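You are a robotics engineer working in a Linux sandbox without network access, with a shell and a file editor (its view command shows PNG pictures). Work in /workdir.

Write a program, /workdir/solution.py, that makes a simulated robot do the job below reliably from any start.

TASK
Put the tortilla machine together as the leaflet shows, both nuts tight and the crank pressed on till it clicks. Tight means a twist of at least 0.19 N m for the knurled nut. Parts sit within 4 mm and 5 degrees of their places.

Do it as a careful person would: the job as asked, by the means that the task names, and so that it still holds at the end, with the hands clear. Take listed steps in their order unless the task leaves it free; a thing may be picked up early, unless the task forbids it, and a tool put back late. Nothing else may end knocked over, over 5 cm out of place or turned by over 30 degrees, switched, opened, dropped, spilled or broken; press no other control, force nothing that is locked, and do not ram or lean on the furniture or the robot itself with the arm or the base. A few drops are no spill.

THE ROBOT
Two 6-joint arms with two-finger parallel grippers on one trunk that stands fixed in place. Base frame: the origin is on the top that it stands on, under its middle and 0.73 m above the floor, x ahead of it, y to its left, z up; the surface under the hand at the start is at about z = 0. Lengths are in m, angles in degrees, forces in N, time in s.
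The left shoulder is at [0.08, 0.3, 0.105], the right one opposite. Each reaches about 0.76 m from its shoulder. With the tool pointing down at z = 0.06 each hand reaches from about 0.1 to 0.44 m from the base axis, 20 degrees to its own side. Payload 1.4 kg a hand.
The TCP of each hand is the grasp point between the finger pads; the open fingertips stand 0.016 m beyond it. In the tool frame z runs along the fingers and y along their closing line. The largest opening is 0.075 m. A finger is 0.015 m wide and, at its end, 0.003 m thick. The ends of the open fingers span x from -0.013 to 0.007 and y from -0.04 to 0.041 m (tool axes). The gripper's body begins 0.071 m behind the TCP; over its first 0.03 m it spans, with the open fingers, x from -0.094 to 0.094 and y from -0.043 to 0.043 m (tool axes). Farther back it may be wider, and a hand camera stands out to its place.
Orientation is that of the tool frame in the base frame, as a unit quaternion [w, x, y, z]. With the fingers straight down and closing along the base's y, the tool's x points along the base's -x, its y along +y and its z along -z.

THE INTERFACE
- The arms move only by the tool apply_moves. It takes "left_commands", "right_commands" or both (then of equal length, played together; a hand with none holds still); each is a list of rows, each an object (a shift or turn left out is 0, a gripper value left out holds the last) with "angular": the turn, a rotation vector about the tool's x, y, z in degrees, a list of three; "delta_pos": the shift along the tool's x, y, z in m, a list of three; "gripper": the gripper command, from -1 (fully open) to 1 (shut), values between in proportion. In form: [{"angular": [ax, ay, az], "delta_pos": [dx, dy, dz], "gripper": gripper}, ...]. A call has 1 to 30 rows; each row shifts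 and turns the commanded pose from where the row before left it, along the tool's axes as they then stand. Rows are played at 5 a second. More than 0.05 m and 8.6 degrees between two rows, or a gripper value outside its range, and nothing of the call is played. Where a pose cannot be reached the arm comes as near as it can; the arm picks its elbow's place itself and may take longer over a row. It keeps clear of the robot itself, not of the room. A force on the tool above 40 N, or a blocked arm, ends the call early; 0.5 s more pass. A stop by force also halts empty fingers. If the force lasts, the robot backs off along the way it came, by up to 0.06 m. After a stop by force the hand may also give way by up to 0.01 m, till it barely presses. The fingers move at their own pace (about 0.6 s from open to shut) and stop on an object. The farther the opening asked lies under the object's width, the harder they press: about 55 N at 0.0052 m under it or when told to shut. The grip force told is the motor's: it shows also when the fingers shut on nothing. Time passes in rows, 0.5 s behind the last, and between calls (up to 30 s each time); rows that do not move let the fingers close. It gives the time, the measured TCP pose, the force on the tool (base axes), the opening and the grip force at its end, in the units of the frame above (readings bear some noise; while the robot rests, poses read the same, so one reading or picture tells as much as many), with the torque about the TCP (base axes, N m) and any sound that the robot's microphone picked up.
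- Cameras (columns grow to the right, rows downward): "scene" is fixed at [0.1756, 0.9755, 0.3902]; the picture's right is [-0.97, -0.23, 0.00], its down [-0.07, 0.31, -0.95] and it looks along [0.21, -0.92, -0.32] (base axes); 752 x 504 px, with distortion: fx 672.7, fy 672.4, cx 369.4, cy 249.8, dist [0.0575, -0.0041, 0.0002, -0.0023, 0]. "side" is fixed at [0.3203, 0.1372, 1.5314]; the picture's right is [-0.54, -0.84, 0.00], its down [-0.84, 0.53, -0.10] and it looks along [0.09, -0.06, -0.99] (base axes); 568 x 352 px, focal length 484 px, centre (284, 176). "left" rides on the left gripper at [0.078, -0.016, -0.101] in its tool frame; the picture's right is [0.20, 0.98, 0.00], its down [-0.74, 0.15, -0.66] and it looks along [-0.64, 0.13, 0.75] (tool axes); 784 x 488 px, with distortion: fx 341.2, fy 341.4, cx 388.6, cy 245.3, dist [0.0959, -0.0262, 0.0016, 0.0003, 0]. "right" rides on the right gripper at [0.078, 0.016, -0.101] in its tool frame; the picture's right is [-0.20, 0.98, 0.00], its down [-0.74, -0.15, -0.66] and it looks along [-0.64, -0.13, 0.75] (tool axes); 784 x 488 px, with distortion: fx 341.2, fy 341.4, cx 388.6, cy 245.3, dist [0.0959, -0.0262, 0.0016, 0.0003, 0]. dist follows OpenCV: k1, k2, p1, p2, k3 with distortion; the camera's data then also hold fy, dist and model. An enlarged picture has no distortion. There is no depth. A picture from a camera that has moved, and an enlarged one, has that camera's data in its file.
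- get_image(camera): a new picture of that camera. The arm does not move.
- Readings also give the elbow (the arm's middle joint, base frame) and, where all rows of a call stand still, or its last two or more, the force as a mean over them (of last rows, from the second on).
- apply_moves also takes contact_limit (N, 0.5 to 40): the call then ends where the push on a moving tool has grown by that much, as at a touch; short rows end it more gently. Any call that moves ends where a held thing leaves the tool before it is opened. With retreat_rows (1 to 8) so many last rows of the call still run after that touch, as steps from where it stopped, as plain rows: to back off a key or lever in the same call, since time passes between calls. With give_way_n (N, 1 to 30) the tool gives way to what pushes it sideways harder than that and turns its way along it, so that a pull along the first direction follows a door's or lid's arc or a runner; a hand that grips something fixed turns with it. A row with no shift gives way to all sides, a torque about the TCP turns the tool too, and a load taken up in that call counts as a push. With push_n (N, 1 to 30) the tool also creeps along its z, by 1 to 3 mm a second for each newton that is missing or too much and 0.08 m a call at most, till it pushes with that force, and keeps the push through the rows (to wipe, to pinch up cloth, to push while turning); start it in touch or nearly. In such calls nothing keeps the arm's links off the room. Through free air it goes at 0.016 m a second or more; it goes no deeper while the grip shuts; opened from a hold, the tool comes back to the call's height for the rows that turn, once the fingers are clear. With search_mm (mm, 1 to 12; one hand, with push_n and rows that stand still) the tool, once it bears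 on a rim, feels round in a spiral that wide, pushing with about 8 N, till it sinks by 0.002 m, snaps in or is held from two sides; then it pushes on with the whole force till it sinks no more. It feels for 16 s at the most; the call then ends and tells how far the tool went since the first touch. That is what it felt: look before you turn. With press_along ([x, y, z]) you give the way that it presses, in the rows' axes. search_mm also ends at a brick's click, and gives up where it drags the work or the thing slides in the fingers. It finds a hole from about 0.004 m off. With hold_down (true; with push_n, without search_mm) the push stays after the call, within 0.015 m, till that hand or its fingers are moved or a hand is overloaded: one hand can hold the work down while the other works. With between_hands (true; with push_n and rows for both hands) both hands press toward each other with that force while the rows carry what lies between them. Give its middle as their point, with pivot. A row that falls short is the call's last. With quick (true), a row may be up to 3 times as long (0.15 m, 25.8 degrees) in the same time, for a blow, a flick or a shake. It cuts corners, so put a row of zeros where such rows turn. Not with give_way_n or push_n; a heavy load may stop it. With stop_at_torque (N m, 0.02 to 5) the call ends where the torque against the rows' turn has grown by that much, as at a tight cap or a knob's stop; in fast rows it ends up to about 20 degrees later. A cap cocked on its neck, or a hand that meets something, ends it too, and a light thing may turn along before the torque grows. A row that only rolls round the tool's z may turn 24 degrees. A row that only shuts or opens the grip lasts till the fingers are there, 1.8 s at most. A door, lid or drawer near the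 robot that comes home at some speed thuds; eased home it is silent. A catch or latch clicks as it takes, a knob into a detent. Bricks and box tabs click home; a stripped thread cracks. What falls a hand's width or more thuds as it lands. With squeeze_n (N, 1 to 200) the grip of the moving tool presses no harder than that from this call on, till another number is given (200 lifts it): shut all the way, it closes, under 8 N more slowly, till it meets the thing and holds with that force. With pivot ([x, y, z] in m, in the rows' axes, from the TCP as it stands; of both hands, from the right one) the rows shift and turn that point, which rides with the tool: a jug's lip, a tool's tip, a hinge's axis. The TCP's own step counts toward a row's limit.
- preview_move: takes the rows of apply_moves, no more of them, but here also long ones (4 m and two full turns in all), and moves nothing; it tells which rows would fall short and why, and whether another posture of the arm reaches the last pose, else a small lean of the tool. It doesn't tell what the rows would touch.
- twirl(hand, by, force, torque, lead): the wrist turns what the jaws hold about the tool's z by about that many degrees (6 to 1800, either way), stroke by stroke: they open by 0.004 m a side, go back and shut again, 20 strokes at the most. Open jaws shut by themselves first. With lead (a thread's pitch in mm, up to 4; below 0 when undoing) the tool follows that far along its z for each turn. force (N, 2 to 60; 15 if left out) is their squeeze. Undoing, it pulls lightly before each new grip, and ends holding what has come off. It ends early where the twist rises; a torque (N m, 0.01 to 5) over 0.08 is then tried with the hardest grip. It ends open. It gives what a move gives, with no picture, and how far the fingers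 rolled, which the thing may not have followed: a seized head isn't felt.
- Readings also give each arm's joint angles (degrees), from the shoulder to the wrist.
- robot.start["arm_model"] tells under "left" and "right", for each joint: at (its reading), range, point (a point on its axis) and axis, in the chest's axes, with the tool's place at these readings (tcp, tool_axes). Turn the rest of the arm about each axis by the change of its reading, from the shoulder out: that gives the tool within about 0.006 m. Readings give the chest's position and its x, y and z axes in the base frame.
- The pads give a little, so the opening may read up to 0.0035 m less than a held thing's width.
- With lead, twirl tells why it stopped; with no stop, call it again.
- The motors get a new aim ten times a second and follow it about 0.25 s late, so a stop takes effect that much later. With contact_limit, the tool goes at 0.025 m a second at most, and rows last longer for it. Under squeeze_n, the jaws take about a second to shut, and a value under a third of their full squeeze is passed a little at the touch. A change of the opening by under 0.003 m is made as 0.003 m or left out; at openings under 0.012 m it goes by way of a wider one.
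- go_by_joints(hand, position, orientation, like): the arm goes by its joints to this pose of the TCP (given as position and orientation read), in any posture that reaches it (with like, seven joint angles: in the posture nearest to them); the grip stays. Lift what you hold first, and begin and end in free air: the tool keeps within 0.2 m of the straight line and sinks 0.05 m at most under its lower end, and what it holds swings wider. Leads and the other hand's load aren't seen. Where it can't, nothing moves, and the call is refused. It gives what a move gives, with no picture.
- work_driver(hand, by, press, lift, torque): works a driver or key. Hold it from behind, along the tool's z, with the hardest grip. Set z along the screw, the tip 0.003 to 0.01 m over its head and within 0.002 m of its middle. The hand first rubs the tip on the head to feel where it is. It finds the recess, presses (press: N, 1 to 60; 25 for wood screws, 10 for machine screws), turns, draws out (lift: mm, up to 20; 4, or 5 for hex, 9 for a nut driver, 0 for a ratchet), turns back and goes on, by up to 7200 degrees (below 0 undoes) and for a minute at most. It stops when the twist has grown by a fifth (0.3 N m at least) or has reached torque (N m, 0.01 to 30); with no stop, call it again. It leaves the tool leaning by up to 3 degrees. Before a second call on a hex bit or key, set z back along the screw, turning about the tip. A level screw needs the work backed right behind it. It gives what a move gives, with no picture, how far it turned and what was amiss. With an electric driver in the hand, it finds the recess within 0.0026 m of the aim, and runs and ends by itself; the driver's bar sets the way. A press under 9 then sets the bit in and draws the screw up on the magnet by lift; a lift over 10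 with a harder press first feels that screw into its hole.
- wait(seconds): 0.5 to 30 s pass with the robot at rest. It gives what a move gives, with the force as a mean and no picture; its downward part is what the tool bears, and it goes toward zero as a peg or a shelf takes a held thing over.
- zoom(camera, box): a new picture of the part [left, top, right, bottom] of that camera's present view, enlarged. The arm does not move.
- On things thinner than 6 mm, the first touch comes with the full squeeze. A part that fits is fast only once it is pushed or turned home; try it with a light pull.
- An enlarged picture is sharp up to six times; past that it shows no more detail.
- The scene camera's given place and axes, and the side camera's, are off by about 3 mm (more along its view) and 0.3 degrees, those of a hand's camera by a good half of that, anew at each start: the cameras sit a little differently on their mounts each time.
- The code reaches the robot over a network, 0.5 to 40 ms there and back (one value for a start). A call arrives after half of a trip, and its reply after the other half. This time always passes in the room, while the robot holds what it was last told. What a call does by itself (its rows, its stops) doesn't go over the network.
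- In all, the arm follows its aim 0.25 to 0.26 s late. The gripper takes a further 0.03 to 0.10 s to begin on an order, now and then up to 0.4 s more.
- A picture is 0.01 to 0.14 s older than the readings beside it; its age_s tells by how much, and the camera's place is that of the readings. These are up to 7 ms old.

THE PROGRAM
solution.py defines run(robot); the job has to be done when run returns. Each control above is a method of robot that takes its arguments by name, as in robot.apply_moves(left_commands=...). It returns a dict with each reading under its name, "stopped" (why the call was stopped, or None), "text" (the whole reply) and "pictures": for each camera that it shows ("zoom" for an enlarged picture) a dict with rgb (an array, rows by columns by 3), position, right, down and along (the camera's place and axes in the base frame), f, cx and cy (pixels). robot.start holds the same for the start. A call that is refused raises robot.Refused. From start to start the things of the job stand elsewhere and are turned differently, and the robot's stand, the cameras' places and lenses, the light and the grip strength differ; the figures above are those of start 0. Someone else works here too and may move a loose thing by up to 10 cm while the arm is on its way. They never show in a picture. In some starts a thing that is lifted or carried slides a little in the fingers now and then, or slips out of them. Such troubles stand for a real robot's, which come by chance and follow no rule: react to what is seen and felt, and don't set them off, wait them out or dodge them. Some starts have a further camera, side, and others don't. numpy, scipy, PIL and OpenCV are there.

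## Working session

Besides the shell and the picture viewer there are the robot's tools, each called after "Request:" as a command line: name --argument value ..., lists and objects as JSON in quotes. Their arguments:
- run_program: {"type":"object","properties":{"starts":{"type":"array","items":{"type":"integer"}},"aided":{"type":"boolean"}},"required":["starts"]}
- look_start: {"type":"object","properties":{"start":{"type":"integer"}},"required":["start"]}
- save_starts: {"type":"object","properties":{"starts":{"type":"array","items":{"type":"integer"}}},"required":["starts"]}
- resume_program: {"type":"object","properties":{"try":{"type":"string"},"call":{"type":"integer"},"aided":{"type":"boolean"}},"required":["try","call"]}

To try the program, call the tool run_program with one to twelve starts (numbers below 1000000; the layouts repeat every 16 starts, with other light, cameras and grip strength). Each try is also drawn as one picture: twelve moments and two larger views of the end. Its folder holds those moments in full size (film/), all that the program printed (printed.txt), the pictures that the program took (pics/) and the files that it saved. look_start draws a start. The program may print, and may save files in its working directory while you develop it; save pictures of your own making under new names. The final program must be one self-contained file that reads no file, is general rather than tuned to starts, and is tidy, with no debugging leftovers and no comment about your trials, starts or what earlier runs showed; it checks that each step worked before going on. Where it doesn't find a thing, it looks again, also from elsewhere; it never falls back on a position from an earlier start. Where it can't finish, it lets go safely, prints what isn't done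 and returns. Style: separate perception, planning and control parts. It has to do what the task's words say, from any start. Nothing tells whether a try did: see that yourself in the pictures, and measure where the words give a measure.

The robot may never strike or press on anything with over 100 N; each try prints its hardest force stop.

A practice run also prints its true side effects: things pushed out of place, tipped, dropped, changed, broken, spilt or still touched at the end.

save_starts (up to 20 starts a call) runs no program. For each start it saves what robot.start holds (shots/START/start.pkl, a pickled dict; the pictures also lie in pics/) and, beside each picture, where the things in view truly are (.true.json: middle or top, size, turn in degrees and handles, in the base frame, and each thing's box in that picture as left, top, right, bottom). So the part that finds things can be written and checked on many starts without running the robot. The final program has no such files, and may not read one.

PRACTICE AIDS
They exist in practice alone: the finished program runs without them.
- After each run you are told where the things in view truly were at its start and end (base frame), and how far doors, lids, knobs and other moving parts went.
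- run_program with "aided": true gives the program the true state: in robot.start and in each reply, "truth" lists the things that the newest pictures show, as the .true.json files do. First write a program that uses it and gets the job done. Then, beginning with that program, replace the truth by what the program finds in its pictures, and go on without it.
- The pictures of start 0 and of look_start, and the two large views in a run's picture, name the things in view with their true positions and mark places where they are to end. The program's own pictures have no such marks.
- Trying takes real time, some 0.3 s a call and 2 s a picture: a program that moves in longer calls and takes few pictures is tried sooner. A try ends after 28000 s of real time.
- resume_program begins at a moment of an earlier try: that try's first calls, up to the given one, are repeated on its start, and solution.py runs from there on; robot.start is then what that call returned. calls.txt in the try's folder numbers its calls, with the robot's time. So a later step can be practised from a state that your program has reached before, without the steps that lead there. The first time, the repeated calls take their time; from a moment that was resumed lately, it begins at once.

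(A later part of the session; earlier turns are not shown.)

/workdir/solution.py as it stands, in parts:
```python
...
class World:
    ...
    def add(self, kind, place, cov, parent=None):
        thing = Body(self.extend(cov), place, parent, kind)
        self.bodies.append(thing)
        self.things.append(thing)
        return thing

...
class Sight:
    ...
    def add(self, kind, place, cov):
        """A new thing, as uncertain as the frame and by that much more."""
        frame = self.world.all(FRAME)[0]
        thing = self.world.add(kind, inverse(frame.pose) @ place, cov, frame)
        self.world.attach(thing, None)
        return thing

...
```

```bash
cd /workdir && sed -n 1720,2130p solution.py
```

```text
        cost = max(cost, crowding(space.room(q, opening, 0)))
        if cost == np.inf:
            return cost
    return cost + ramp(max(space.overreach(q) for q in joints[[0, 3]]), 0, 0.1) * 6


def leaving_cost(space, seat, grip, tool):
    """The cost of letting go at the seat, and how far short of it that has to be."""
    best, hover = (np.inf, 0.0), space.tool.joints_at(pose(seat.way_out * seat.stops[0]) @ tool)
    if space.room(hover, grip.width, 3 * MM) < 3 * MM:
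        return best
    for release in np.arange(seat.early[0], seat.early[1] + 0.1 * MM, 1.5 * MM):
        there = pose(seat.way_out * release) @ tool
        poses = np.array([there, pose(seat.way_out * 8 * MM) @ there, there @ shift(z=-10 * MM), there @ shift(z=-25 * MM)])
        cost = 0.0
        for q in space.tool.joints_at(poses):
            cost = max(cost, crowding(space.room(q, grip.width + 4 * MM, 0)) if slack(q) > 0 else np.inf)
            if cost == np.inf:
                break
        best = min(best, (cost + (release - seat.early[0]) / (4 * MM), release))
        if cost < 0.4:
            break
    return best


def choose_grasp(world, thing, seat, grips=None, shunned=()):
    """The cheapest way to take a thing where it lies and bring it to a seat, or None."""
    grips, frame = grips or grips_of(thing.kind), world.all(FRAME)[0]
    options, spaces, taking = [], {}, {}
    for hand, tool in world.tools.items():
        if thing.parent is not tool:
            spaces[hand] = Space(world, hand, without=[thing], alone=not thing.held)
            taking[hand], costs = taking_postures(tool, thing, grips, shunned)
            options += seating_postures(tool, frame, seat, grips, costs)
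    best, taken, tests = Grasp(None, None, None, 0.0, np.inf), {}, 0
    for total, hand, k, variant in sorted(options, key=first):
        if total > best.cost or tests > (500 if best.hand else 2500):
            break
        if (hand, k) not in taken:
            taken[hand, k] = taking_cost(spaces[hand], grips[k], taking[hand][k])
            tests += 1
        total += taken[hand, k]
        if total < best.cost:
            extra, release = leaving_cost(Space(world, hand, without=[thing], alone=True), seat, grips[k],
                                          seat.pose(frame, variant) @ grips[k].place)
            tests += 1
            if total + extra < best.cost:
                best = Grasp(hand, grips[k], variant, release, total + extra)
    return best if best.hand else None


def passable(options, more_cost, count=40):
    """A mixed handful of the cheaper options, as pairs of cost and grip number, that a further cost leaves possible."""
    options = sorted(options, key=lambda option: option[0] + DICE.uniform(0, 3))[:300]
    totals = ((cost + more_cost(*rest), rest[0]) for cost, _, *rest in options)
    return list(itertools.islice((total for total in totals if np.isfinite(total[0])), count))


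def holding_costs(tool, meetings, grip):
    """The cost of each of a part's poses in the air for a hand that comes from its own side to hold it there."""
    poses = (meetings @ grip.place)[:, None] @ np.array([np.eye(4), shift(z=-Grasp.BACK)])
    return np.where(side_of(tool.hand) * poses[:, 0, 1, 2] < -0.2, posture_costs(tool, poses)[1].max(axis=1), np.inf)


def meeting_cost(world, thing, meeting, grips):
    """How crowded it is when both hands, each in its grip, hold a thing at that pose or draw back from it."""
    cost = 0.0
    for hand, tool in world.tools.items():
        space, other = Space(world, hand, without=[thing], alone=True), grips[other_hand(hand)]
        space.add_other_arm(space.other.joints_at(meeting @ other.place), other.width)
        cost += taking_cost(space, grips[hand], tool.joints_at(taking_poses(tool, meeting, grips[hand].place[None], True)[0]))
    return cost


def choose_relay(world, thing, seat, grips, shunned):
    """A grasp that lifts a thing, with a meeting pose in the air from which the other hand can bring it to a seat, or None."""
    frame, finals, options = world.all(FRAME)[0], grips_of(thing.kind), []
    meetings = np.array([pose(DICE.uniform((0.22, -0.08, 0.22), (0.34, 0.08, 0.28)), axes) @ pose(-thing.kind.shape.centre)
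                         for axes in Rotation.from_quat(DICE.normal(size=(1200, 4))).as_matrix()])
    for hand in HANDS:
        giver, taker = world.tools[hand], world.tools[other_hand(hand)]
        here, there = (Space(world, tool.hand, without=[thing], alone=True) for tool in (giver, taker))
        joints, costs = taking_postures(giver, thing, grips, shunned)
        lifts = passable([(costs[k], hand, k) for k in np.flatnonzero(np.isfinite(costs))],
                         lambda k: taking_cost(here, grips[k], joints[k]))
        puts = lifts and passable(seating_postures(taker, frame, seat, finals, np.array([grip.cost for grip in finals])),
                                  lambda k, way: leaving_cost(there, seat, finals[k], seat.pose(frame, way) @ finals[k].place)[0])
        gives = [(cost + holding_costs(giver, meetings, grips[k]), grips[k]) for cost, k in lifts]
        takes = [(cost + holding_costs(taker, meetings, finals[k]), finals[k]) for cost, k in puts]
        options += [(np.min(give + take), hand, meetings[np.argmin(give + take)], {hand: lift, taker.hand: final})
                    for (give, lift), (take, final) in itertools.product(gives, takes)]
    best = Grasp(None, None, None, 0.0, np.inf)
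    for total, hand, meeting, pair in sorted(options, key=first)[:900]:
        if total < best.cost:
            total += meeting_cost(world, thing, meeting, pair)
        if total < best.cost:
            best = Grasp(hand, pair[hand], np.eye(4), 0.0, total, meeting)
    return best if best.hand else None


def choose_put(world, thing, seat, grasp):
    """The cheapest way to leave a thing that is already held at a seat, or None."""
    frame, tool, hold = world.all(FRAME)[0], world.tools[grasp.hand], inverse(thing.place)
    space, options = Space(world, grasp.hand, without=[thing], alone=True), []
    for variant, extra in seat.variants:
        goals = np.array([seat.pose(frame, variant, height) for height in (0, seat.stops[0])]) @ hold
        cost = extra + posture_costs(tool, goals)[1].max()
        if np.isfinite(cost):
            extra, release = leaving_cost(space, seat, grasp.grip, goals[0])
            options.append(Grasp(grasp.hand, grasp.grip, variant, release, cost + extra))
    return min((option for option in options if np.isfinite(option.cost)), key=lambda option: option.cost, default=None)


def widest_arc(space, nut, grip):
    """The turns of a nut's pose (degrees, clockwise) over the widest arc that a hand can follow in that grip."""
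    angles = np.arange(180, -180, -6)
    joints = space.tool.joints_at(np.array([nut @ turn(z=angle) @ grip.place for angle in angles]))
    good = np.array([slack(q) > 5 and space.room(q, grip.width + 6 * MM, 0) > 0.5 * MM for q in joints])
    runs = [list(run) for fine, run in itertools.groupby(range(2 * len(angles)), lambda k: good[k % len(angles)]) if fine]
    return 180 - 6 * np.array(max(runs, key=len, default=[])[:29])


def choose_stroke(world, nut):
    """The hand, the grip and the arc for turning a nut that stands on its stud."""
    options = []
    for hand, lean in itertools.product(HANDS, (14, 22, 30)):
        grip = Grip(at(z=12.3) @ turn(y=180 - lean) @ at(2.8, 0, -10.5), 24.8 * MM, lean / 3)
        arc = widest_arc(Space(world, hand, without=[nut], alone=True), upright(nut.pose, nut.pose[2, 3]), grip)
        options.append((grip.cost - 6 * len(arc), hand, grip, arc))
    return min(options, key=first)[1:]


def lay_by(world, thing, stand=None, rest=0):
    """A seat where a part can be set down: its empty stand, or the bare table, best as it will lie in the machine."""
    frame, kind, spots = world.all(FRAME)[0], thing.kind, []
    if stand is not None and stand.parent is None:
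        return Seat(stand.kind.name, kind, inverse(frame.pose) @ stand.pose, (42, 29), early=(4.5, 6), play=4)
    others = [(other.kind.shape, inverse(other.pose)) for other in world.things if other is not thing]
    for x, y in itertools.product(np.arange(0.15, 0.47, 0.03), np.arange(-0.2, 0.21, 0.05)):
        for yaw in range(-180, 180, 30):
            place = shift(x, y) @ turn(z=yaw) @ kind.rests[rest]
            points = carry(place, skin(kind.shape, 40, 20)) * [1, 1, 0] + [0, 0, 4 * MM]
            if all(shape.depth(carry(back, points)).max() < -18 * MM for shape, back in others):
                askew = min(gap(turn(z=yaw), same)[1] for same in kind.same) if kind is not NUT else 0
                spots.append((inverse(frame.pose) @ place, askew / 20 + 8 * abs(x - 0.18)))
    return Seat("free spot", kind, np.eye(4), (30, 16), early=(0, 12), variants=sorted(spots, key=lambda spot: spot[1])[:90],
                play=16, aim=10)


def spins(axis, angles, cost):
    return [(turn(*angle * np.eye(3)[axis]), cost(angle)) for angle in angles]


def leaflet():
    """The seats in the leaflet's order; nuts, slide and crank are first set down short of their homes."""
    rolled = spins(1, range(-180, 180, 15), lambda angle: min(abs(angle) / 6, 5))
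    turned_nut = spins(2, range(0, 360, 15), lambda angle: 0.0)
    swung = spins(1, range(-30, 211, 15), lambda angle: abs(angle - 90) / 90)
    white = Seat("white roller", WHITE, at(SLOT_X, 0, AXLE_Z), (58, 31), variants=rolled)
    blue = Seat("blue roller", BLUE, at(-SLOT_X, 0, AXLE_Z), (58, 31), early=(0, 7.5), variants=rolled)
    bars = [Seat("bearing bar", BAR, at(0, side * WALL_Y, WALL_TOP - 18.9), (34, 22.5), early=(0, 4.5))
            for side in SIDES]
    nuts = [Seat("nut", NUT, at(0, side * WALL_Y, BAR_TOP + 6.4), (17, 7), variants=turned_nut, home=-6.4 * EZ)
            for side in SIDES]
    guard = Seat("gear guard", GUARD, at(0, 95, 11.8), (52, 41.5), early=(12, 18), play=3)
    hopper = Seat("hopper", HOPPER, at(0, 0, BAR_TOP - 7.5), (26, 11), bearers=bars)
    lid = Seat("lid", LID, at(0, 0, BAR_TOP + 37.4), (21, 10), bearers=[hopper])
    slide = Seat("slide", SLIDE, at(-50, 0, 11.8), (80, 68), way_out=(-1, 0, 0.12), early=(0, 12),
                 home=46.2 * EX, play=3.5)
    crank = Seat("crank", CRANK, at(SLOT_X, -88, AXLE_Z), (30, 17), way_out=-EY, variants=swung, home=2 * EY,
                 bearers=[white], play=3.5, aim=0.6, snaps=True)
    return [white, blue, *bars, *nuts, guard, hopper, lid, slide, crank]


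# =============================================================================
# Control: moving the hands and taking pictures
# =============================================================================

class Trouble(Exception):
    """A step went wrong; it may be tried again."""


class Hands:
    """Sends rows to the robot and keeps the world up to date with its readings."""

    FRICTION = np.array([0.25, 0.28, 0.18, 0.22, 0.28, 0.28])
    DITHER, FULL_OPENING = 0.5, 0.075

    def __init__(self, robot, world):
        self.robot, self.world, self.reply, self.clicks = robot, world, robot.start, 0
        self.aim = {hand: read_pose(robot.start, hand) for hand in HANDS}
        self.wish = {hand: world.tools[hand].q for hand in HANDS}
        self.lead = {hand: np.zeros(6) for hand in HANDS}
        self.burden = {hand: (np.zeros(3), np.zeros(3)) for hand in HANDS}

    def call(self, control, **arguments):
        try:
            self.reply = getattr(self.robot, control)(**arguments)
        except self.robot.Refused as refusal:
            raise Trouble(f"the robot refused a move ({refusal})") from refusal
        self.world.follow_reply(self.reply)
        self.clicks += any(sound in str(self.reply.get("heard")) for sound in ("snap", "click"))
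        return self.reply

    def bear(self, hand, point=np.zeros(3), force=np.zeros(3)):
        """From the next rows on, the soft joints brace themselves against a force on a point of the tool."""
        self.burden[hand] = point, force

    def command(self, hand):
        """The pose to be commanded so that the arm comes to the joint angles wished."""
        q = self.wish[hand]
        return forward(hand, q + self.lead[hand] - yielding(hand, q, *self.burden[hand]))

    def resume_from_reading(self, hand, share):
        """Shifts the belief about the commanded pose toward where the arm has come to rest."""
        self.wish[hand] = self.world.tools[hand].q
        self.aim[hand] = blend(self.aim[hand], self.command(hand), share)

    def rows(self, hand, joints, lead=True, quick=False):
        """Rows through those joint angles, each joint led by as much as its friction holds it back."""
        if slack(np.array(joints)).min() < -2:
            raise Trouble("a pose is out of reach")
        rows = []
        for q in joints:
            self.lead[hand] = lead * np.clip(self.lead[hand] + 2 * (q - self.wish[hand]), -self.FRICTION, self.FRICTION)
            self.wish[hand] = q
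            start, goal = self.aim[hand], self.command(hand)
            length, angle = gap(start, goal)
            for share in np.linspace(0, 1, 2 + int(max(length / 0.045, angle / (24 if quick else 8))))[1:]:
                step = to_twist(inverse(self.aim[hand]) @ blend(start, goal, share))
                self.aim[hand] = self.aim[hand] @ from_twist(step)
                rows.append({"delta_pos": step[:3].tolist(), "angular": np.degrees(step[3:]).tolist()})
        return rows

    def finger_row(self, opening):
        return {"gripper": float(np.clip(1 - 2 * opening / self.FULL_OPENING, -1, 1))}

    def send(self, hand, rows, **options):
        """Plays rows; tells whether the torque stop that was asked for ended them."""
        for first in range(0, len(rows), 30):
            stopped = self.call("apply_moves", **{hand + "_commands": rows[first:first + 30]}, **options)["stopped"]
            if stopped:
                self.lead[hand], self.wish[hand] = np.zeros(6), self.world.tools[hand].q
                self.aim[hand] = forward(hand, self.wish[hand])
                if "stop_at_torque" in options and "torque" in str(stopped):
                    return True
                raise Trouble(f"the {hand} hand was stopped ({stopped})")
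        return False

    def play(self, hand, joints, opening=None, pressing=False, lead=True):
        """Moves through joint angles; unless it presses on something, an error that is left is made up for later."""
        rows = self.rows(hand, joints, lead)
        if opening is not None:
            rows[0].update(self.finger_row(opening))
        self.send(hand, rows)
        if not pressing:
            astray = gap(forward(hand, self.wish[hand]), forward(hand, self.world.tools[hand].q))[0]
            self.resume_from_reading(hand, 0.4 if astray < 2 * MM else 0.9)

    def travel(self, hand, path, opening=None, pace=34 * MM):
        """Follows a path of joint angles, starting and ending gently."""
        joints = []
        for a, b in zip([self.wish[hand], *path], path):
            count = int(stride(a, b) / pace) + 3
            shares = np.cumsum(np.minimum(np.minimum(np.arange(count) + 1, count - np.arange(count)), 3))
            joints += [a + share / shares[-1] * (b - a) for share in shares]
        self.play(hand, joints, opening)

    def glide(self, hand, goal, pace=8 * MM, **options):
        """Moves the tool along a straight line to a true pose."""
        tool = self.world.tools[hand]
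        start = tool.pose_at(self.wish[hand])
        length, angle = gap(start, goal)
        shares = np.linspace(0, 1, 2 + int(max(length, angle * 2 * MM) / pace))[1:]
        self.play(hand, tool.joints_at(np.array([blend(start, goal, share) for share in shares])), **options)

    def settle(self, hand, goal, within=0.5 * MM, tries=3):
        """Brings the tool to a true pose exactly; a fading dither frees the joints of their friction."""
        tool = self.world.tools[hand]
        if gap(tool.pose, goal)[0] > 5 * MM:
            self.glide(hand, goal)
        for _ in range(tries):
            length, angle = gap(tool.pose, goal)
            if length < within and angle < 0.4:
                break
            dither = self.DITHER * np.linspace(1, 0, 7) * (-1) ** np.arange(7)
            self.play(hand, tool.joints_at(goal) + dither[:, None] * [1, 1, -1, 1, 1, 1], lead=False)

    def relax(self, hand):
        """Takes back the part of the command that only presses."""
        self.play(hand, [self.world.tools[hand].q] * 2, lead=False)

    def set_fingers(self, hand, opening):
        """Opens or shuts the fingers and returns the opening that they come to."""
        with contextlib.suppress(Trouble):
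            self.send(hand, [self.finger_row(opening), {}])
        return self.reply[hand + "_opening"]

    def picture(self, hand):
        picture = self.robot.get_image(camera=hand)["pictures"][hand]
        self.world.follow_picture(hand, picture)
        return picture


# =============================================================================
# Control: handling single parts
# =============================================================================

class Lost(Trouble):
    """A part is not where it was believed to be."""

    def __init__(self, thing, symptom="is not where it was"):
        super().__init__(f"the {thing.kind.name} {symptom}")
        self.thing = thing


class Jammed(Trouble):
    """A part does not go into its seat."""


class Worker:
    """Looks for parts, takes them and sets them into seats."""

    PARK = np.array([-30, -8, 92, 83, 90, 0.0])
    OUTLOOKS = np.array([[50, -19, 110, 85, 90, 0], [60, -8, 92, 83, 90, 0], [38, 6, 83, 84, 90, 0],
                         [20, -8, 92, 83, 90, 0], [5, 5, 84, 84, 90, 0], [-28, 6, 83, 84, 90, 0],
                         [-25, -19, 110, 85, 90, 0], [-25, -8, 92, 83, 90, 0]], float)
    ASIDE = np.array([9, 0, 0, 0, 8, 25.0])
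    LEVEL = {"left": np.array([50, -30, 85, 68, 90, 0.0]), "right": np.array([12, -30, 85, 68, 90, 0.0])}
    MOVED, NUDGED = spread(7, 7, 2, 1, 1, 7), spread(2.5, 2.5, 0.1, 0.05, 0.05, 1)
    SLID, UNSURE = spread(5, 0.5, 5, 2, 8, 2), spread(3, 3, 5, 3, 3, 3)

    def __init__(self, robot):
        self.world = World(robot.start)
        self.sight = Sight(self.world, robot.start)
        self.hands = Hands(robot, self.world)
        self.shunned, self.grasp = set(), None

    @property
    def frame(self):
        return self.world.all(FRAME)[0]

    # --- moving and looking ---

    def move(self, hand, q, opening=None):
        """Brings a hand to joint angles by a free way."""
        space, widest = Space(self.world, hand, self.world.load(hand)), max(opening or 0, self.world.tools[hand].opening)
        self.hands.travel(hand, space.path(self.hands.wish[hand], q, widest), opening)

    def park(self, hand):
        """Takes a hand aside, unless it holds something."""
        if stride(self.hands.wish[hand], self.PARK) > 40 * MM and self.world.load(hand) is None:
            self.move(hand, self.PARK)

    def go(self, hand, q, opening=None):
        """Parks the other hand and moves this one."""
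        self.park(other_hand(hand))
        self.move(hand, q, opening)

    def look(self, hand, thing=None, slack=None):
        """Takes a picture; tells whether it shows the thing where it is believed to be, or within the slack."""
        view = self.sight.view(hand, self.hands.picture(hand))
        found = self.sight.track_all(hand, view, thing, slack)
        return found is not None and found.taken

    def spot(self, hand, thing, slack):
        """Looks at a thing near a hand, if need be from the other side; tells whether it was seen."""
        if self.look(hand, thing, slack):
            return True
        other = other_hand(hand)
        before = self.hands.wish[other]
        seen = self.post_lookout(other, thing) and self.look(other, thing, slack)
        self.move(other, before)
        return seen

    def confirm(self, hand, thing, slack):
        if not self.spot(hand, thing, slack):
            raise Lost(thing)

    def look_again(self, thing):
        """Looks at a thing from above on either side; tells whether it was seen."""
        self.world.loosen(thing, self.UNSURE)
        seen = False
        for hand in HANDS:
            self.park(other_hand(hand))
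            seen |= self.post_lookout(hand, thing) and self.look(hand, thing)
        return seen

    def shot(self, hand, q):
        self.go(hand, q, 0.0)
        picture = self.hands.picture(hand)
        self.sight.calibrate(hand, picture)
        view = self.sight.view(hand, picture)
        self.sight.track_all(hand, view)
        return Shot(self.sight, hand, view)

    def survey(self):
        """Looks over the whole table and finds the frame and the parts."""
        for hand, tool in self.world.tools.items():
            self.hands.travel(hand, [np.r_[tool.q[0], -2, 88, 82, 90, 0], self.PARK], 0.0)
        shots = [[self.shot(hand, q) for q in (self.LEVEL[hand], *self.OUTLOOKS)] for hand in HANDS]
        self.sight.discover_missing([shot for series in shots for shot in series[1:]])
        if not self.world.all(FRAME):
            self.sight.discover_missing([self.shot(hand, q + self.ASIDE) for hand in HANDS for q in self.OUTLOOKS])
        if not self.world.all(FRAME):
            raise Trouble("the frame is not to be seen")
        self.sight.discover_rack([series[0] for series in shots])
        if self.world.rack is None:
            self.sight.discover_rack([self.shot(hand, self.LEVEL[hand] - [18, 4, 0, 0, 0, 0]) for hand in HANDS])
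        if self.sight.missing():
            self.sweep([])
```

```bash
cd /workdir && sed -n 2130,2420p solution.py
```

```text
            self.sweep([])

    def search(self, near):
        """Looks for what is missing, first about a point and then all over the table."""
        views, shots = viewpoints(self.world, near), []
        for count, reach, proof in ((3, 0.16, Sight.PLAIN), (4, 0.3, 1.3 * Sight.PLAIN)):
            shots += [self.shot(*view) for view in sorted(itertools.islice(views, count), key=lambda view: (view[0], view[1][0]))]
            self.sight.discover_missing(shots, [np.clip([c - reach, c + reach], *ends) for c, ends in zip(near, TABLE)], proof)
            if not self.sight.missing():
                return
        self.sweep(shots[::3], 5)

    def sweep(self, shots, count=8):
        """Looks over the whole table for what is missing, from new places."""
        for hand in HANDS:
            postures = DICE.permutation(self.OUTLOOKS + DICE.uniform(-1, 1, self.OUTLOOKS.shape) * self.ASIDE)[:count]
            shots += [self.shot(hand, q) for q in sorted(postures, key=first)
                      if Space(self.world, hand, alone=True).room(q, 0.0) > 10 * MM]
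        self.sight.discover_missing(shots)

    # --- taking ---

    def approach(self, thing, seat, grips=None, choose=choose_grasp):
        """Brings a hand near a thing and makes sure where it lies; returns the grasp."""
        for _ in range(4):
            grasp = choose(self.world, thing, seat, grips, self.shunned)
            if grasp is None:
                return None
            tool, planned = self.world.tools[grasp.hand], self.world.between(self.frame, thing)[0]
            self.go(grasp.hand, tool.joints_at(grasp.poses(tool, thing)[2]), grasp.opening)
            self.find_near(grasp.hand, thing)
            length, angle = gap(planned, self.world.between(self.frame, thing)[0])
            if length < 4 * MM and angle < 6:
                break
        self.hands.glide(grasp.hand, grasp.poses(tool, thing)[1])
        self.find_near(grasp.hand, thing)
        return grasp

    def find_near(self, hand, thing):
        """Looks at a thing before a hand; one that the other hand holds may be largely hidden."""
        if not self.look(hand, thing, self.MOVED / (10 if thing.held else 1)) and not thing.held:
            raise Lost(thing)

    def take(self, thing, grasp):
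        """Grips a thing from near by and lifts it, or takes it from the other hand."""
        world, hands, hand = self.world, self.hands, grasp.hand
        tool = world.tools[hand]
        hands.settle(hand, grasp.poses(tool, thing)[1], MM, 1)
        hands.glide(hand, grasp.poses(tool, thing)[0], 4 * MM)
        hands.settle(hand, grasp.poses(tool, thing)[0], MM, 1)
        if self.sight.stand(thing.kind) is not None:
            world.attach(self.sight.stand(thing.kind), None)
        lifted = grasp.poses(tool, thing)[3]
        opening = hands.set_fingers(hand, 0.0)
        if not grasp.held_at(opening) or opening > grasp.grip.width + 2 * MM:
            self.let_go(hand, thing, grasp.grip)
            raise Lost(thing)
        off = to_twist(inverse(tool.pose) @ thing.pose @ grasp.grip.place) * [1, 0, 1, 0, 1, 0]
        given, self.grasp = thing.held and self.grasp, grasp
        world.reset(thing, from_twist(off) @ inverse(grasp.grip.place),
                    grasp.in_part_axes(spread(0.8, 0.3, 0.8, 1.2, 1.2, 1.2)), tool)
        world.loosen(tool, Tool.REST)
        hands.bear(hand, carry(thing.place, thing.kind.shape.centre), -thing.kind.weight * EZ)
        for other in world.things:
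            if other.parent is None and other is not self.frame and gap(other.pose, tool.pose)[0] < 0.3:
                world.loosen(other, in_level_axes(other.pose, self.NUDGED))
        if given:
            self.let_go(given.hand, thing, given.grip)
            self.park(given.hand)
        hands.glide(hand, lifted, 5 * MM)
        self.check_hold(thing, grasp)

    def check_hold(self, thing, grasp):
        """Looks how the thing now sits in the fingers."""
        self.world.loosen(thing, grasp.in_part_axes(spread(0.3, 0.05, 0.3, 0.2, 0.4, 0.2)))
        if not grasp.held_at(self.world.tools[grasp.hand].opening):
            raise Lost(thing)
        self.spot(grasp.hand, thing, grasp.in_part_axes(self.SLID))

    # --- setting down ---

    def goal(self, thing, seat, grasp, height):
        """The tool's pose at which the thing held is that far from its seat."""
        return seat.pose(self.frame, grasp.variant, height) @ inverse(thing.place)

    def post_lookout(self, hand, thing):
        """Brings the idle hand to where its camera sees a thing from the other side; tells whether it could."""
        q = choose_lookout(self.world, hand, thing)
        if q is not None:
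            self.move(hand, q, 0.0)
        return q is not None

    def line_up(self, thing, seat, grasp, watched):
        """Brings the thing held before its seat, looking and correcting until it is in line."""
        for _ in range(3):
            self.hands.settle(grasp.hand, self.goal(thing, seat, grasp, seat.stops[-1]), 0.8 * MM, 2)
            self.check_hold(thing, grasp)
            if watched:
                self.world.loosen(self.world.tools[grasp.hand], Tool.REST / 2)
                self.look(other_hand(grasp.hand), thing)
            wanted = seat.pose(self.frame, grasp.variant, seat.stops[-1])
            aside = np.linalg.norm(np.cross((thing.pose - wanted)[:3, 3], self.frame.pose[:3, :3] @ seat.way_out))
            if mismatch(thing.kind, thing.pose, wanted) < seat.play and aside < seat.aim:
                break

    def lower(self, thing, seat, grasp, start, end):
        """Moves the thing held toward its seat; returns the height at which it came to rest."""
        tool, way = self.world.tools[grasp.hand], self.frame.pose[:3, :3] @ seat.way_out
        count = int(np.ceil((start - end) / (5 * MM)))
        for height in np.linspace(start, end, count + 1)[1:]:
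            goal = self.goal(thing, seat, grasp, height)
            self.hands.glide(grasp.hand, goal, 2.5 * MM, pressing=True)
            lag = (tool.pose[:3, 3] - goal[:3, 3]) @ way
            if lag > 2.8 * MM:
                break
        return height + lag

    def wiggle(self, thing, seat, grasp, height):
        """Presses lightly and circles until the thing sinks; tells whether it did."""
        tool, way = self.world.tools[grasp.hand], self.frame.pose[:3, :3] @ unit(seat.way_out)
        first_axis = unit(np.cross(way, [1, 0.3, 0.2]))
        pressed = self.goal(thing, seat, grasp, height - 4 * MM)
        for radius in np.array([1.5, 2.7, 4, 5.5]) * MM:
            turns = [turn(*angle * way)[:3, :3] for angle in range(0, 361, 36)]
            ring = [pose(radius * axes @ first_axis) @ pressed for axes in turns]
            self.hands.play(grasp.hand, tool.joints_at(np.array(ring + [pressed])), pressing=True)
            if (tool.pose[:3, 3] - pressed[:3, 3]) @ way < 2 * MM:
                return True
        return False

    def insert(self, thing, seat, grasp):
        """Brings the thing held from before its seat into it."""
        watched = not self.sight.saw_machine and self.post_lookout(other_hand(grasp.hand), thing)
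        for _ in range(4):
            self.line_up(thing, seat, grasp, watched)
            height = self.lower(thing, seat, grasp, seat.stops[-1], grasp.release - MM)
            for _ in range(3):
                if height < grasp.release + seat.play or not self.wiggle(thing, seat, grasp, height):
                    break
                height = self.lower(thing, seat, grasp, height - 2 * MM, grasp.release - MM)
            self.hands.relax(grasp.hand)
            self.check_hold(thing, grasp)
            leeway = seat.play * (1.75 if height < grasp.release + seat.play else 1.2)
            if mismatch(thing.kind, thing.pose, seat.pose(self.frame, grasp.variant, grasp.release)) < leeway:
                return
            self.hands.glide(grasp.hand, self.goal(thing, seat, grasp, seat.stops[-1]), 4 * MM)
            watched = watched or self.post_lookout(other_hand(grasp.hand), thing)
        raise Jammed(f"the {seat.name} does not go in")

    def press(self, thing, seat, grasp):
        """Presses the thing held into its seat, ever harder, until it clicks."""
        hands, hand, clicks = self.hands, grasp.hand, self.hands.clicks
        way = self.frame.pose[:3, :3] @ seat.way_out
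        q = self.world.tools[hand].joints_at(self.goal(thing, seat, grasp, -2 * MM))

        def press_with(force):
            hands.bear(hand, thing.place[:3, 3], force * way - thing.kind.weight * EZ)
            hands.play(hand, [q] * 2, pressing=True, lead=False)

        with contextlib.suppress(Trouble):
            for hardest in range(2, 30, 2):
                press_with(hardest)
                if hands.clicks > clicks:
                    break
            for force in range(hardest - 6, 0, -6):
                press_with(force)
        hands.bear(hand, carry(thing.place, thing.kind.shape.centre), -thing.kind.weight * EZ)
        hands.relax(hand)
        if hands.clicks == clicks:
            raise Trouble(f"the {seat.name} does not click")

    def let_go(self, hand, thing, grip):
        """Opens the fingers as far as there is room, and draws the hand back."""
        tool, space = self.world.tools[hand], Space(self.world, hand, without=[thing])
        openings = [grip.width + spare * MM for spare in (11, 8, 6)]
        opening = next((wide for wide in openings if space.room(tool.q, wide) > 1.5 * MM), grip.width + 4 * MM)
        self.hands.bear(hand)
        self.hands.play(hand, [self.hands.wish[hand]] * 4, opening, pressing=True)
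        self.world.loosen(tool, Tool.REST)
        self.withdraw(hand)

    def withdraw(self, hand):
        tool = self.world.tools[hand]
        back = np.array([tool.pose @ shift(z=-step * MM) for step in (6, 12, 18, 25, 32)])
        self.hands.play(hand, tool.joints_at(leaned(tool, back, tool.pose[:3, 3], 12)))

    def bring(self, thing, seat):
        """Takes a thing and leaves it in a seat; tells whether there was a way to do so."""
        grasp = self.approach(thing, seat)
        if grasp is not None:
            self.take(thing, grasp)
            self.leave(thing, seat, grasp)
        return grasp is not None

    def hand_over(self, thing, seat):
        """Lifts a thing that lies awkwardly and holds it out for the other hand to bring; tells whether there was a way."""
        grasp = self.approach(thing, seat, lifting_grips_of(thing.kind), choose_relay)
        if grasp is None:
            return False
        self.take(thing, grasp)
        self.move(grasp.hand, self.world.tools[grasp.hand].joints_at(grasp.meeting @ inverse(thing.place)))
        self.check_hold(thing, grasp)
        return self.bring(thing, seat)

    def leave(self, thing, seat, grasp):
        """Leaves the thing held in a seat, where it drops the last bit or, on a shaft, swings down."""
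        self.go(grasp.hand, self.world.tools[grasp.hand].joints_at(self.goal(thing, seat, grasp, seat.stops[0])))
        self.check_hold(thing, grasp)
        self.hands.settle(grasp.hand, self.goal(thing, seat, grasp, seat.stops[0]), 1.5 * MM, 1)
        try:
            self.insert(thing, seat, grasp)
            if seat.snaps:
                self.press(thing, seat, grasp)
        except Trouble:
            self.hands.glide(grasp.hand, self.goal(thing, seat, grasp, seat.stops[0]), 4 * MM)
            raise
        self.world.attach(thing, self.frame)
        self.world.loosen(thing, spread(1, 1, 1, 1.5, 1.5, 1.5))
        self.let_go(grasp.hand, thing, grasp.grip)
        if seat.snaps:
            thing.place = pose(thing.place[:3, 3]) @ turn(y=90)
            self.look(grasp.hand, thing, spread(1, 2, 1, 1, 15, 1))
        else:
            thing.place = shift(z=(seat.place @ grasp.variant - thing.place)[2, 3]) @ thing.place
            self.confirm(grasp.hand, thing, spread(2, 2, 3, 3, 3, 3))


class Strokes:
    """Turns a nut on its stud, down (sense 1) or up (-1), along the widest arc that a hand has room for."""

    PITCH, TIGHT = 1.0 * MM, 0.27

    def __init__(self, hands, nut, sense):
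        self.hand, self.grip, arc = choose_stroke(hands.world, nut)
        if len(arc) < 6:
            raise Trouble("there is no room to turn the nut")
        self.hands, self.nut, self.sense, self.arc = hands, nut, sense, arc[::2 * sense]
        self.tool, self.opening = hands.world.tools[self.hand], self.grip.width + 7 * MM

    def poses(self, angles, rise=0.0):
        middle = upright(self.nut.pose, self.nut.pose[2, 3] + rise)
        return np.array([middle @ turn(z=angle) @ self.grip.place for angle in angles])

    def above(self, share=0.0):
        """Joint angles from which the hand goes down onto the nut, that share of the way along the arc."""
        start = self.poses([self.arc[int(share * (len(self.arc) - 1))]])
        return self.tool.joints_at(leaned(self.tool, start @ shift(z=-22 * MM), start[0, :3, 3], 12)[0])

    def play(self, opening, poses, **options):
        rows = self.hands.rows(self.hand, self.tool.joints_at(poses), quick=True)
        return self.hands.send(self.hand, [self.hands.finger_row(opening), *rows, {}], quick=True, **options)

    def turn(self):
        """Grips the nut and turns it; tells whether it held out against the twist for tight."""
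        return self.play(0.0, self.poses(self.arc[1:]), **({"stop_at_torque": self.TIGHT} if self.sense > 0 else {}))

    def swing_back(self, lowest):
        """Lets go of the nut and goes back over it to the start of the arc."""
        reached = np.argmin([gap(self.tool.pose, there)[1] for there in self.poses(self.arc)])
        done = self.arc[reached::-1]
        self.nut.place[2, 3] = max(self.nut.place[2, 3] - self.sense * self.PITCH * np.ptp(done) / 360, lowest)
        self.play(self.opening, np.vstack([self.poses(done[:1], 4 * MM), self.poses(done[::2], 7 * MM),
                                           *(self.poses(done[-1:], rise * MM) for rise in (7, 3.5, 1))]))
        self.hands.resume_from_reading(self.hand, 0.4)


def misfit(bars, places):
    """How far the hopper's pins would at best be off the holes of the bars, were these at those places."""
    holes = np.array([[-40, 0, 26.7], [40, 0, 26.7]]) * MM
    pins, lies = (np.vstack([carry(place, holes) for place in poses]) for poses in ([bar.home for bar in bars], places))
    return np.linalg.norm((carry(level_fit(pins, lies), pins) - lies)[:, :2], axis=1).max()


def mismatch(kind, place, wanted):
    """How far the farthest corner of a part is from where it is wanted."""
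    corners = kind.shape.corners
    return np.linalg.norm(carry(nearest_twin(kind, place, wanted), corners) - carry(wanted, corners), axis=1).max()


# =============================================================================
# Control: the leaflet's steps
# =============================================================================

class Job(Worker):
    """Puts the machine together step by step, and tries a step again when it goes wrong."""

    ASKEW, PIN_PLAY, TRIES = spread(0.5, 1, 0.1, 0.2, 0.05, 2), 0.75 * MM, 8

    def __init__(self, robot):
        super().__init__(robot)
        self.seats, self.unseen = leaflet(), None
```

```bash
cd /workdir && sed -n 2420,2670p solution.py
```

```text
        self.seats, self.unseen = leaflet(), None

    def spare_part(self, seat):
        """The part, not yet built in, that is easiest to bring to a seat."""
        used = [other.part for other in self.seats]
        if all(thing in used for thing in self.world.all(seat.kind)):
            self.search(self.sight.last_seen.get(seat.kind, self.frame.pose[:3, 3]))
        things = [thing for thing in self.world.all(seat.kind) if thing not in used]
        if not things:
            raise Trouble(f"no {seat.name} is to be seen")
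        things = [thing for thing in things if gap(self.frame.pose @ seat.place, thing.pose)[0] < 30 * MM] or things
        grasps = [choose_grasp(self.world, thing, seat) for thing in things]
        return min(((np.inf if grasp is None else grasp.cost, thing) for grasp, thing in zip(grasps, things)), key=first)

    def sits(self, thing, seat):
        """Whether a part has got into its seat, or on from there toward its home."""
        place = inverse(seat.offset()) @ self.world.between(self.frame, thing)[0]
        if thing.kind is CRANK:
            place = nearest_twin(WHITE, place, seat.place)
        start = pose(seat.way_out * seat.early[1] * (seat.way_out[2] < 1)) @ seat.place
        off = min(mismatch(thing.kind, place, blend(start, seat.home, share)) for share in np.linspace(0, 1, 30))
        return off < 2 * seat.play + 0.5 * MM

    def fit(self, seat):
        cost, thing = self.spare_part(seat)
        if not self.sits(thing, seat):
            if cost > 9 and seat.kind is not GUARD:
                self.bring(thing, lay_by(self.world, thing))
            if not (self.bring(thing, seat)
                    or self.look_again(thing) and (self.bring(thing, seat) or self.hand_over(thing, seat))):
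                raise Lost(thing, "cannot be gripped where it seems to lie")
        if not self.sits(thing, seat):
            self.look_again(thing)
        if not self.sits(thing, seat):
            raise Trouble(f"the {seat.name} does not sit right")
        seat.part = thing

    def straighten(self, seat, aside):
        """Sets a bar straight on its wall, that far to the side, by gripping it where it should lie."""
        bar, hands = seat.part, self.hands
        along = (seat.lie() - seat.home)[0, 3]
        there = seat.only(seat.home, shift(along, aside) @ seat.home @ inverse(seat.lie()) @ bar.place, EZ)
        grasp = self.approach(bar, there)
        if grasp is None:
            return
        hands.glide(grasp.hand, there.pose(self.frame, grasp.variant) @ grasp.grip.place, 4 * MM)
        self.look(grasp.hand, bar)
        hands.settle(grasp.hand, there.pose(self.frame, grasp.variant) @ grasp.grip.place, 0.3 * MM)
        hands.set_fingers(grasp.hand, 0.0)
        self.let_go(grasp.hand, bar, grasp.grip)
        bar.place = there.place @ grasp.variant
        self.world.loosen(bar, self.ASKEW)
        self.look(grasp.hand, bar, 4 * self.ASKEW)

    def screw_down(self, seat, bar):
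        """Runs a nut down its stud until it is tight, and looks from two sides how the bar then lies."""
        nut, strokes, resisted = seat.part, Strokes(self.hands, seat.part, 1), 0
        self.go(strokes.hand, strokes.above(), strokes.opening)
        for count in range(30):
            low = (nut.place - seat.home)[2, 3] < 2.2 * MM
            if count % 3 == 0 or low and not resisted:
                self.world.loosen(bar, self.ASKEW / 4)
                self.confirm(strokes.hand, nut, spread(1, 1, 2, 2, 2, 0.1))
                self.world.loosen(nut, spread(0.05, 0.05, 0.6, 0.1, 0.1, 0.01))
            if count == 0:
                self.hands.glide(strokes.hand, strokes.poses(strokes.arc[:1], MM)[0], 5 * MM)
            resisted = resisted + 1 if strokes.turn() and low else 0
            if resisted == 2:
                break
            strokes.swing_back(seat.home[2, 3])
        else:
            raise Trouble("the nut does not get tight")
        self.let_go(strokes.hand, nut, strokes.grip)
        self.world.loosen(bar, self.ASKEW / 4)
        self.look(strokes.hand, bar, 6 * self.ASKEW)
        for share in (0.5, 1.0):
            self.move(strokes.hand, strokes.above(share))
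            self.look(strokes.hand, bar)

    def slacken(self, seat):
        """Undoes a nut by about a turn."""
        strokes = Strokes(self.hands, seat.part, -1)
        self.go(strokes.hand, strokes.above(), strokes.opening)
        self.confirm(strokes.hand, seat.part, spread(1, 1, 2, 2, 2, 0.1))
        self.hands.glide(strokes.hand, strokes.poses(strokes.arc[:1], MM)[0], 5 * MM)
        for _ in range(2):
            strokes.turn()
            strokes.swing_back(seat.home[2, 3])
        self.withdraw(strokes.hand)

    def tighten(self, seat):
        """Tightens a nut, with its bar lying so that the hopper's pins will find their holes."""
        bars = sorted((other for other in self.seats if other.kind is BAR), key=lambda bar: gap(bar.home, seat.home)[0])
        fixed, aim = any(other.done for other in self.seats if other.kind is NUT), None
        for corrections_left in (2, 1, 0):
            self.screw_down(seat, bars[0].part)
            aside = np.clip((bars[fixed].lie() - bars[fixed].home)[1, 3], -0.7 * MM, 0.7 * MM)
            places = [bars[0].lie(), bars[1].lie() if fixed else shift(y=aside) @ bars[1].home]
            if misfit(bars, places) < self.PIN_PLAY / np.sqrt(seat.tries) or not corrections_left:
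                return
            drift = 0.0 if aim is None else (places[0] - bars[0].home)[1, 3] - aim
            aim = np.clip(aside * fixed - drift, -1.5 * MM, 1.5 * MM)
            self.slacken(seat)
            self.straighten(bars[0], aim)

    def push(self, seat, point, direction):
        """Pushes a part against the stop at its home, with the shut fingers on a point (mm) of it."""
        thing, hands = seat.part, self.hands
        home = seat.only(seat.home, pose(seat.home[:3, 3], thing.place[:3, :3]), -direction)
        grasp = self.approach(thing, home, pokes(thing.kind, point, direction))
        if grasp is None:
            raise Trouble(f"there is no room to push the {seat.name}")
        hand, tool, way = grasp.hand, self.world.tools[grasp.hand], self.frame.pose[:3, :3] @ direction
        start = thing.pose @ grasp.grip.place
        length = (home.pose(self.frame, grasp.variant) - thing.pose)[:3, 3] @ way
        hands.settle(hand, pose(-4 * MM * way) @ start, MM, 1)
        for depth in np.linspace(0, length + 6 * MM, 2 + int(abs(length) / (5 * MM))):
            hands.glide(hand, pose(depth * way) @ start, 2.5 * MM, pressing=True)
            if depth - (tool.pose - start)[:3, 3] @ way > 4 * MM:
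                break
        hands.relax(hand)
        pushed = pose(direction * ((tool.pose - start)[:3, 3] @ way)) @ thing.place
        self.world.reset(thing, upright(pushed, seat.home[2, 3]), spread(2, 2, 0.2, 0.2, 0.2, 1.5), self.frame)
        hands.glide(hand, pose(-5 * MM * way) @ tool.pose, 4 * MM)
        self.withdraw(hand)
        self.confirm(hand, thing, spread(5, 5, 0.3, 0.3, 0.3, 3))
        if (seat.home - thing.place)[:3, 3] @ direction > 2.2 * MM:
            raise Trouble(f"the {seat.name} is not yet at its stop")

    def step(self, seat):
        if seat.part is None:
            self.fit(seat)
        if seat.kind is NUT:
            self.tighten(seat)
        elif seat.kind is SLIDE:
            self.push(seat, (-61.8, 0, 17), EX)

    def lose(self, thing):
        self.sight.forget(thing)
        for seat in self.seats:
            if seat.part is thing:
                seat.part, seat.done = None, False

    def free_hand(self, seat=None):
        """Gets rid of the part in the hand: at its seat once more, the next time at a lay-by, at last by feel alone."""
        grasp = self.grasp
        thing = grasp and self.world.load(grasp.hand)
        if thing is None:
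            return
        if grasp.held_at(self.hands.set_fingers(grasp.hand, 0.0)):
            grasp.failures += 1
            place, put = self.way_to_leave(thing, seat if grasp.failures == 1 else None)
            if grasp.failures <= 2:
                self.leave(thing, place, put)
                return
            self.go(grasp.hand, self.world.tools[grasp.hand].joints_at(self.goal(thing, place, put, place.stops[0])))
            self.lower(thing, place, put, place.stops[0], 0.0)
            self.let_go(grasp.hand, thing, grasp.grip)
        self.hands.bear(grasp.hand)
        if seat and seat.kind is thing.kind and gap(seat.pose(self.frame, grasp.variant), thing.pose)[0] < 40 * MM:
            self.world.reset(thing, seat.offset() @ seat.place @ grasp.variant, World.FLOOR, self.frame)
            self.unseen = thing
        else:
            self.lose(thing)

    def way_to_leave(self, thing, seat):
        """The seat, or else a lay-by, that the part held can be brought to, and how."""
        put = seat and seat.kind is thing.kind and choose_put(self.world, thing, seat, self.grasp)
        if put:
            return seat, put
        self.shunned.add((self.grasp.hand, self.grasp.grip))
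        stand = self.sight.stand(thing.kind) if self.grasp.failures <= 2 else None
        for rest in [0, *range(len(thing.kind.rests))]:
            place, stand = lay_by(self.world, thing, stand, rest), None
            put = choose_put(self.world, thing, place, self.grasp)
            if put is not None:
                return place, put
        raise Trouble(f"there is no place to set the {thing.kind.name} down")

    def attempt(self, seat):
        """Tries one step once, after clearing up what the last try left behind."""
        seat.tries += 1
        try:
            self.free_hand(seat)
            if self.unseen is not None and not (self.unseen.parent is self.frame and self.look_again(self.unseen)):
                self.lose(self.unseen)
            self.unseen = None
            if seat is self.next_seat():
                self.step(seat)
                seat.done = True
        except (Trouble, np.linalg.LinAlgError) as trouble:
            print(f"{seat.name}: {trouble}")
            if isinstance(trouble, Lost) and not trouble.thing.held:
                self.unseen = trouble.thing
            elif isinstance(trouble, Jammed) and seat.kind is HOPPER and self.grasp.failures == 1:
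                for other in self.seats:
                    other.done &= other.kind is not NUT

    def next_seat(self):
        return next((seat for seat in self.seats if not seat.done), None)

    def assemble(self):
        """Works on the first step that is not done, until all are or one has been tried too often."""
        while self.next_seat() is not None and self.next_seat().tries < self.TRIES:
            self.attempt(self.next_seat())
        return self.next_seat() is None

    def inspect(self):
        """Looks at the machine from both sides and notes the parts that have left their seats."""
        for seat in self.seats:
            self.world.loosen(seat.part, spread(1, 1, 1, 0.5, 0.5, 0.5))
        for hand in HANDS:
            middle = carry(self.frame.pose, FRAME.shape.centre)
            self.go(hand, min(self.OUTLOOKS, key=lambda q: blindness(self.world, hand, q, middle)), 0.0)
            self.look(hand)
        for seat in self.seats:
            seat.done = self.sits(seat.part, seat)

    def finish(self):
        """Sets down what a hand still holds and takes both hands clear."""
        for action in [self.free_hand] * 3 + [functools.partial(self.move, hand, self.PARK) for hand in HANDS]:
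            try:
                action()
            except Trouble as trouble:
                print(trouble)

    def carry_out(self):
        """Does the whole job; returns the names of the parts that are not in place."""
        try:
            self.survey()
            if self.assemble():
                self.inspect()
        except Trouble as trouble:
            print(trouble)
        self.finish()
        return [seat.name for seat in self.seats if not seat.done]


def run(robot):
    undone = Job(robot).carry_out()
    print("Not done: " + ", ".join(undone) if undone else "The tortilla machine is put together.")
```

```bash
cd /workdir && cat > tidy.py <<'E'
import ast,re,sys,collections
src=open('solution.py').read(); tree=ast.parse(src)
names=collections.Counter(re.findall(r'[A-Za-z_]\w*',src))
defs=set()
for n in ast.walk(tree):
    if isinstance(n,(ast.FunctionDef,ast.ClassDef)): defs.add(n.name)
    if isinstance(n,ast.Name) and isinstance(n.ctx,ast.Store): defs.add(n.id)
    if isinstance(n,ast.Attribute) and isinstance(n.ctx,ast.Store): defs.add(n.attr)
    if isinstance(n,ast.arg): defs.add(n.arg)
print('once only:',[d for d in defs if names[d]==1])
# unused locals / args
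for f in ast.walk(tree):
    if isinstance(f,ast.FunctionDef):
        loads={n.id for n in ast.walk(f) if isinstance(n,ast.Name) and isinstance(n.ctx,ast.Load)}
        stores={n.id for n in ast.walk(f) if isinstance(n,ast.Name) and isinstance(n.ctx,ast.Store)}|{a.arg for a in f.args.args}
        un=[s for s in stores-loads if s not in('_','self')]
        if un: print(f.name,un)
attrs_s={n.attr for n in ast.walk(tree) if isinstance(n,ast.Attribute) and isinstance(n.ctx,ast.Store)}
attrs_l={n.attr for n in ast.walk(tree) if isinstance(n,ast.Attribute) and isinstance(n.ctx,ast.Load)}
print('attrs never read',attrs_s-attrs_l)
L=[len(l) for l in src.splitlines()]
print('lines >120:',sum(l>120 for l in L),'>130:',sum(l>130 for l in L),'max',max(L))
print([ (i+1,l) for i,l in enumerate(L) if l>125])
E
python tidy.py; grep -n "#" solution.py | grep -v "====" | head -40
```

```text
once only: []
attrs never read {'owner', 'edge', 'ends', 'nook', 'share'}
lines >120: 36 >130: 2 max 135
[(715, 129), (1102, 128), (1149, 133), (1310, 126), (1574, 135), (1630, 127), (1790, 126), (1795, 127), (1806, 130), (2136, 130), (2137, 127)]
24:# Geometry: poses and solids
234:# Models: the parts (in millimetres) and how the leaflet puts them together
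236:# The machine's axes: origin on the table midway between the side walls, x from the
237:# open front to the back stop, y along the rollers toward the gears, z up.
402:# Models: the arms
406:COMPLIANCE = np.array([0.72, 0.72, 0.72, 5.7, 5.7, 5.7])  # degrees per N m
498:# Perception: matching a model to one picture
503:# Hue (degrees in Lab), its spread, and the range of saturation of each coloured tone.
800:# Perception: where arms, cameras and things are believed to be
979:# Perception: finding things and keeping track of them
1303:# Planning: clearance and paths
1503:# Planning: grips
1895:# Control: moving the hands and taking pictures
2025:# Control: handling single parts
2062:    # --- moving and looking ---
2150:    # --- taking ---
2209:    # --- setting down ---
2410:# Control: the leaflet's steps
```

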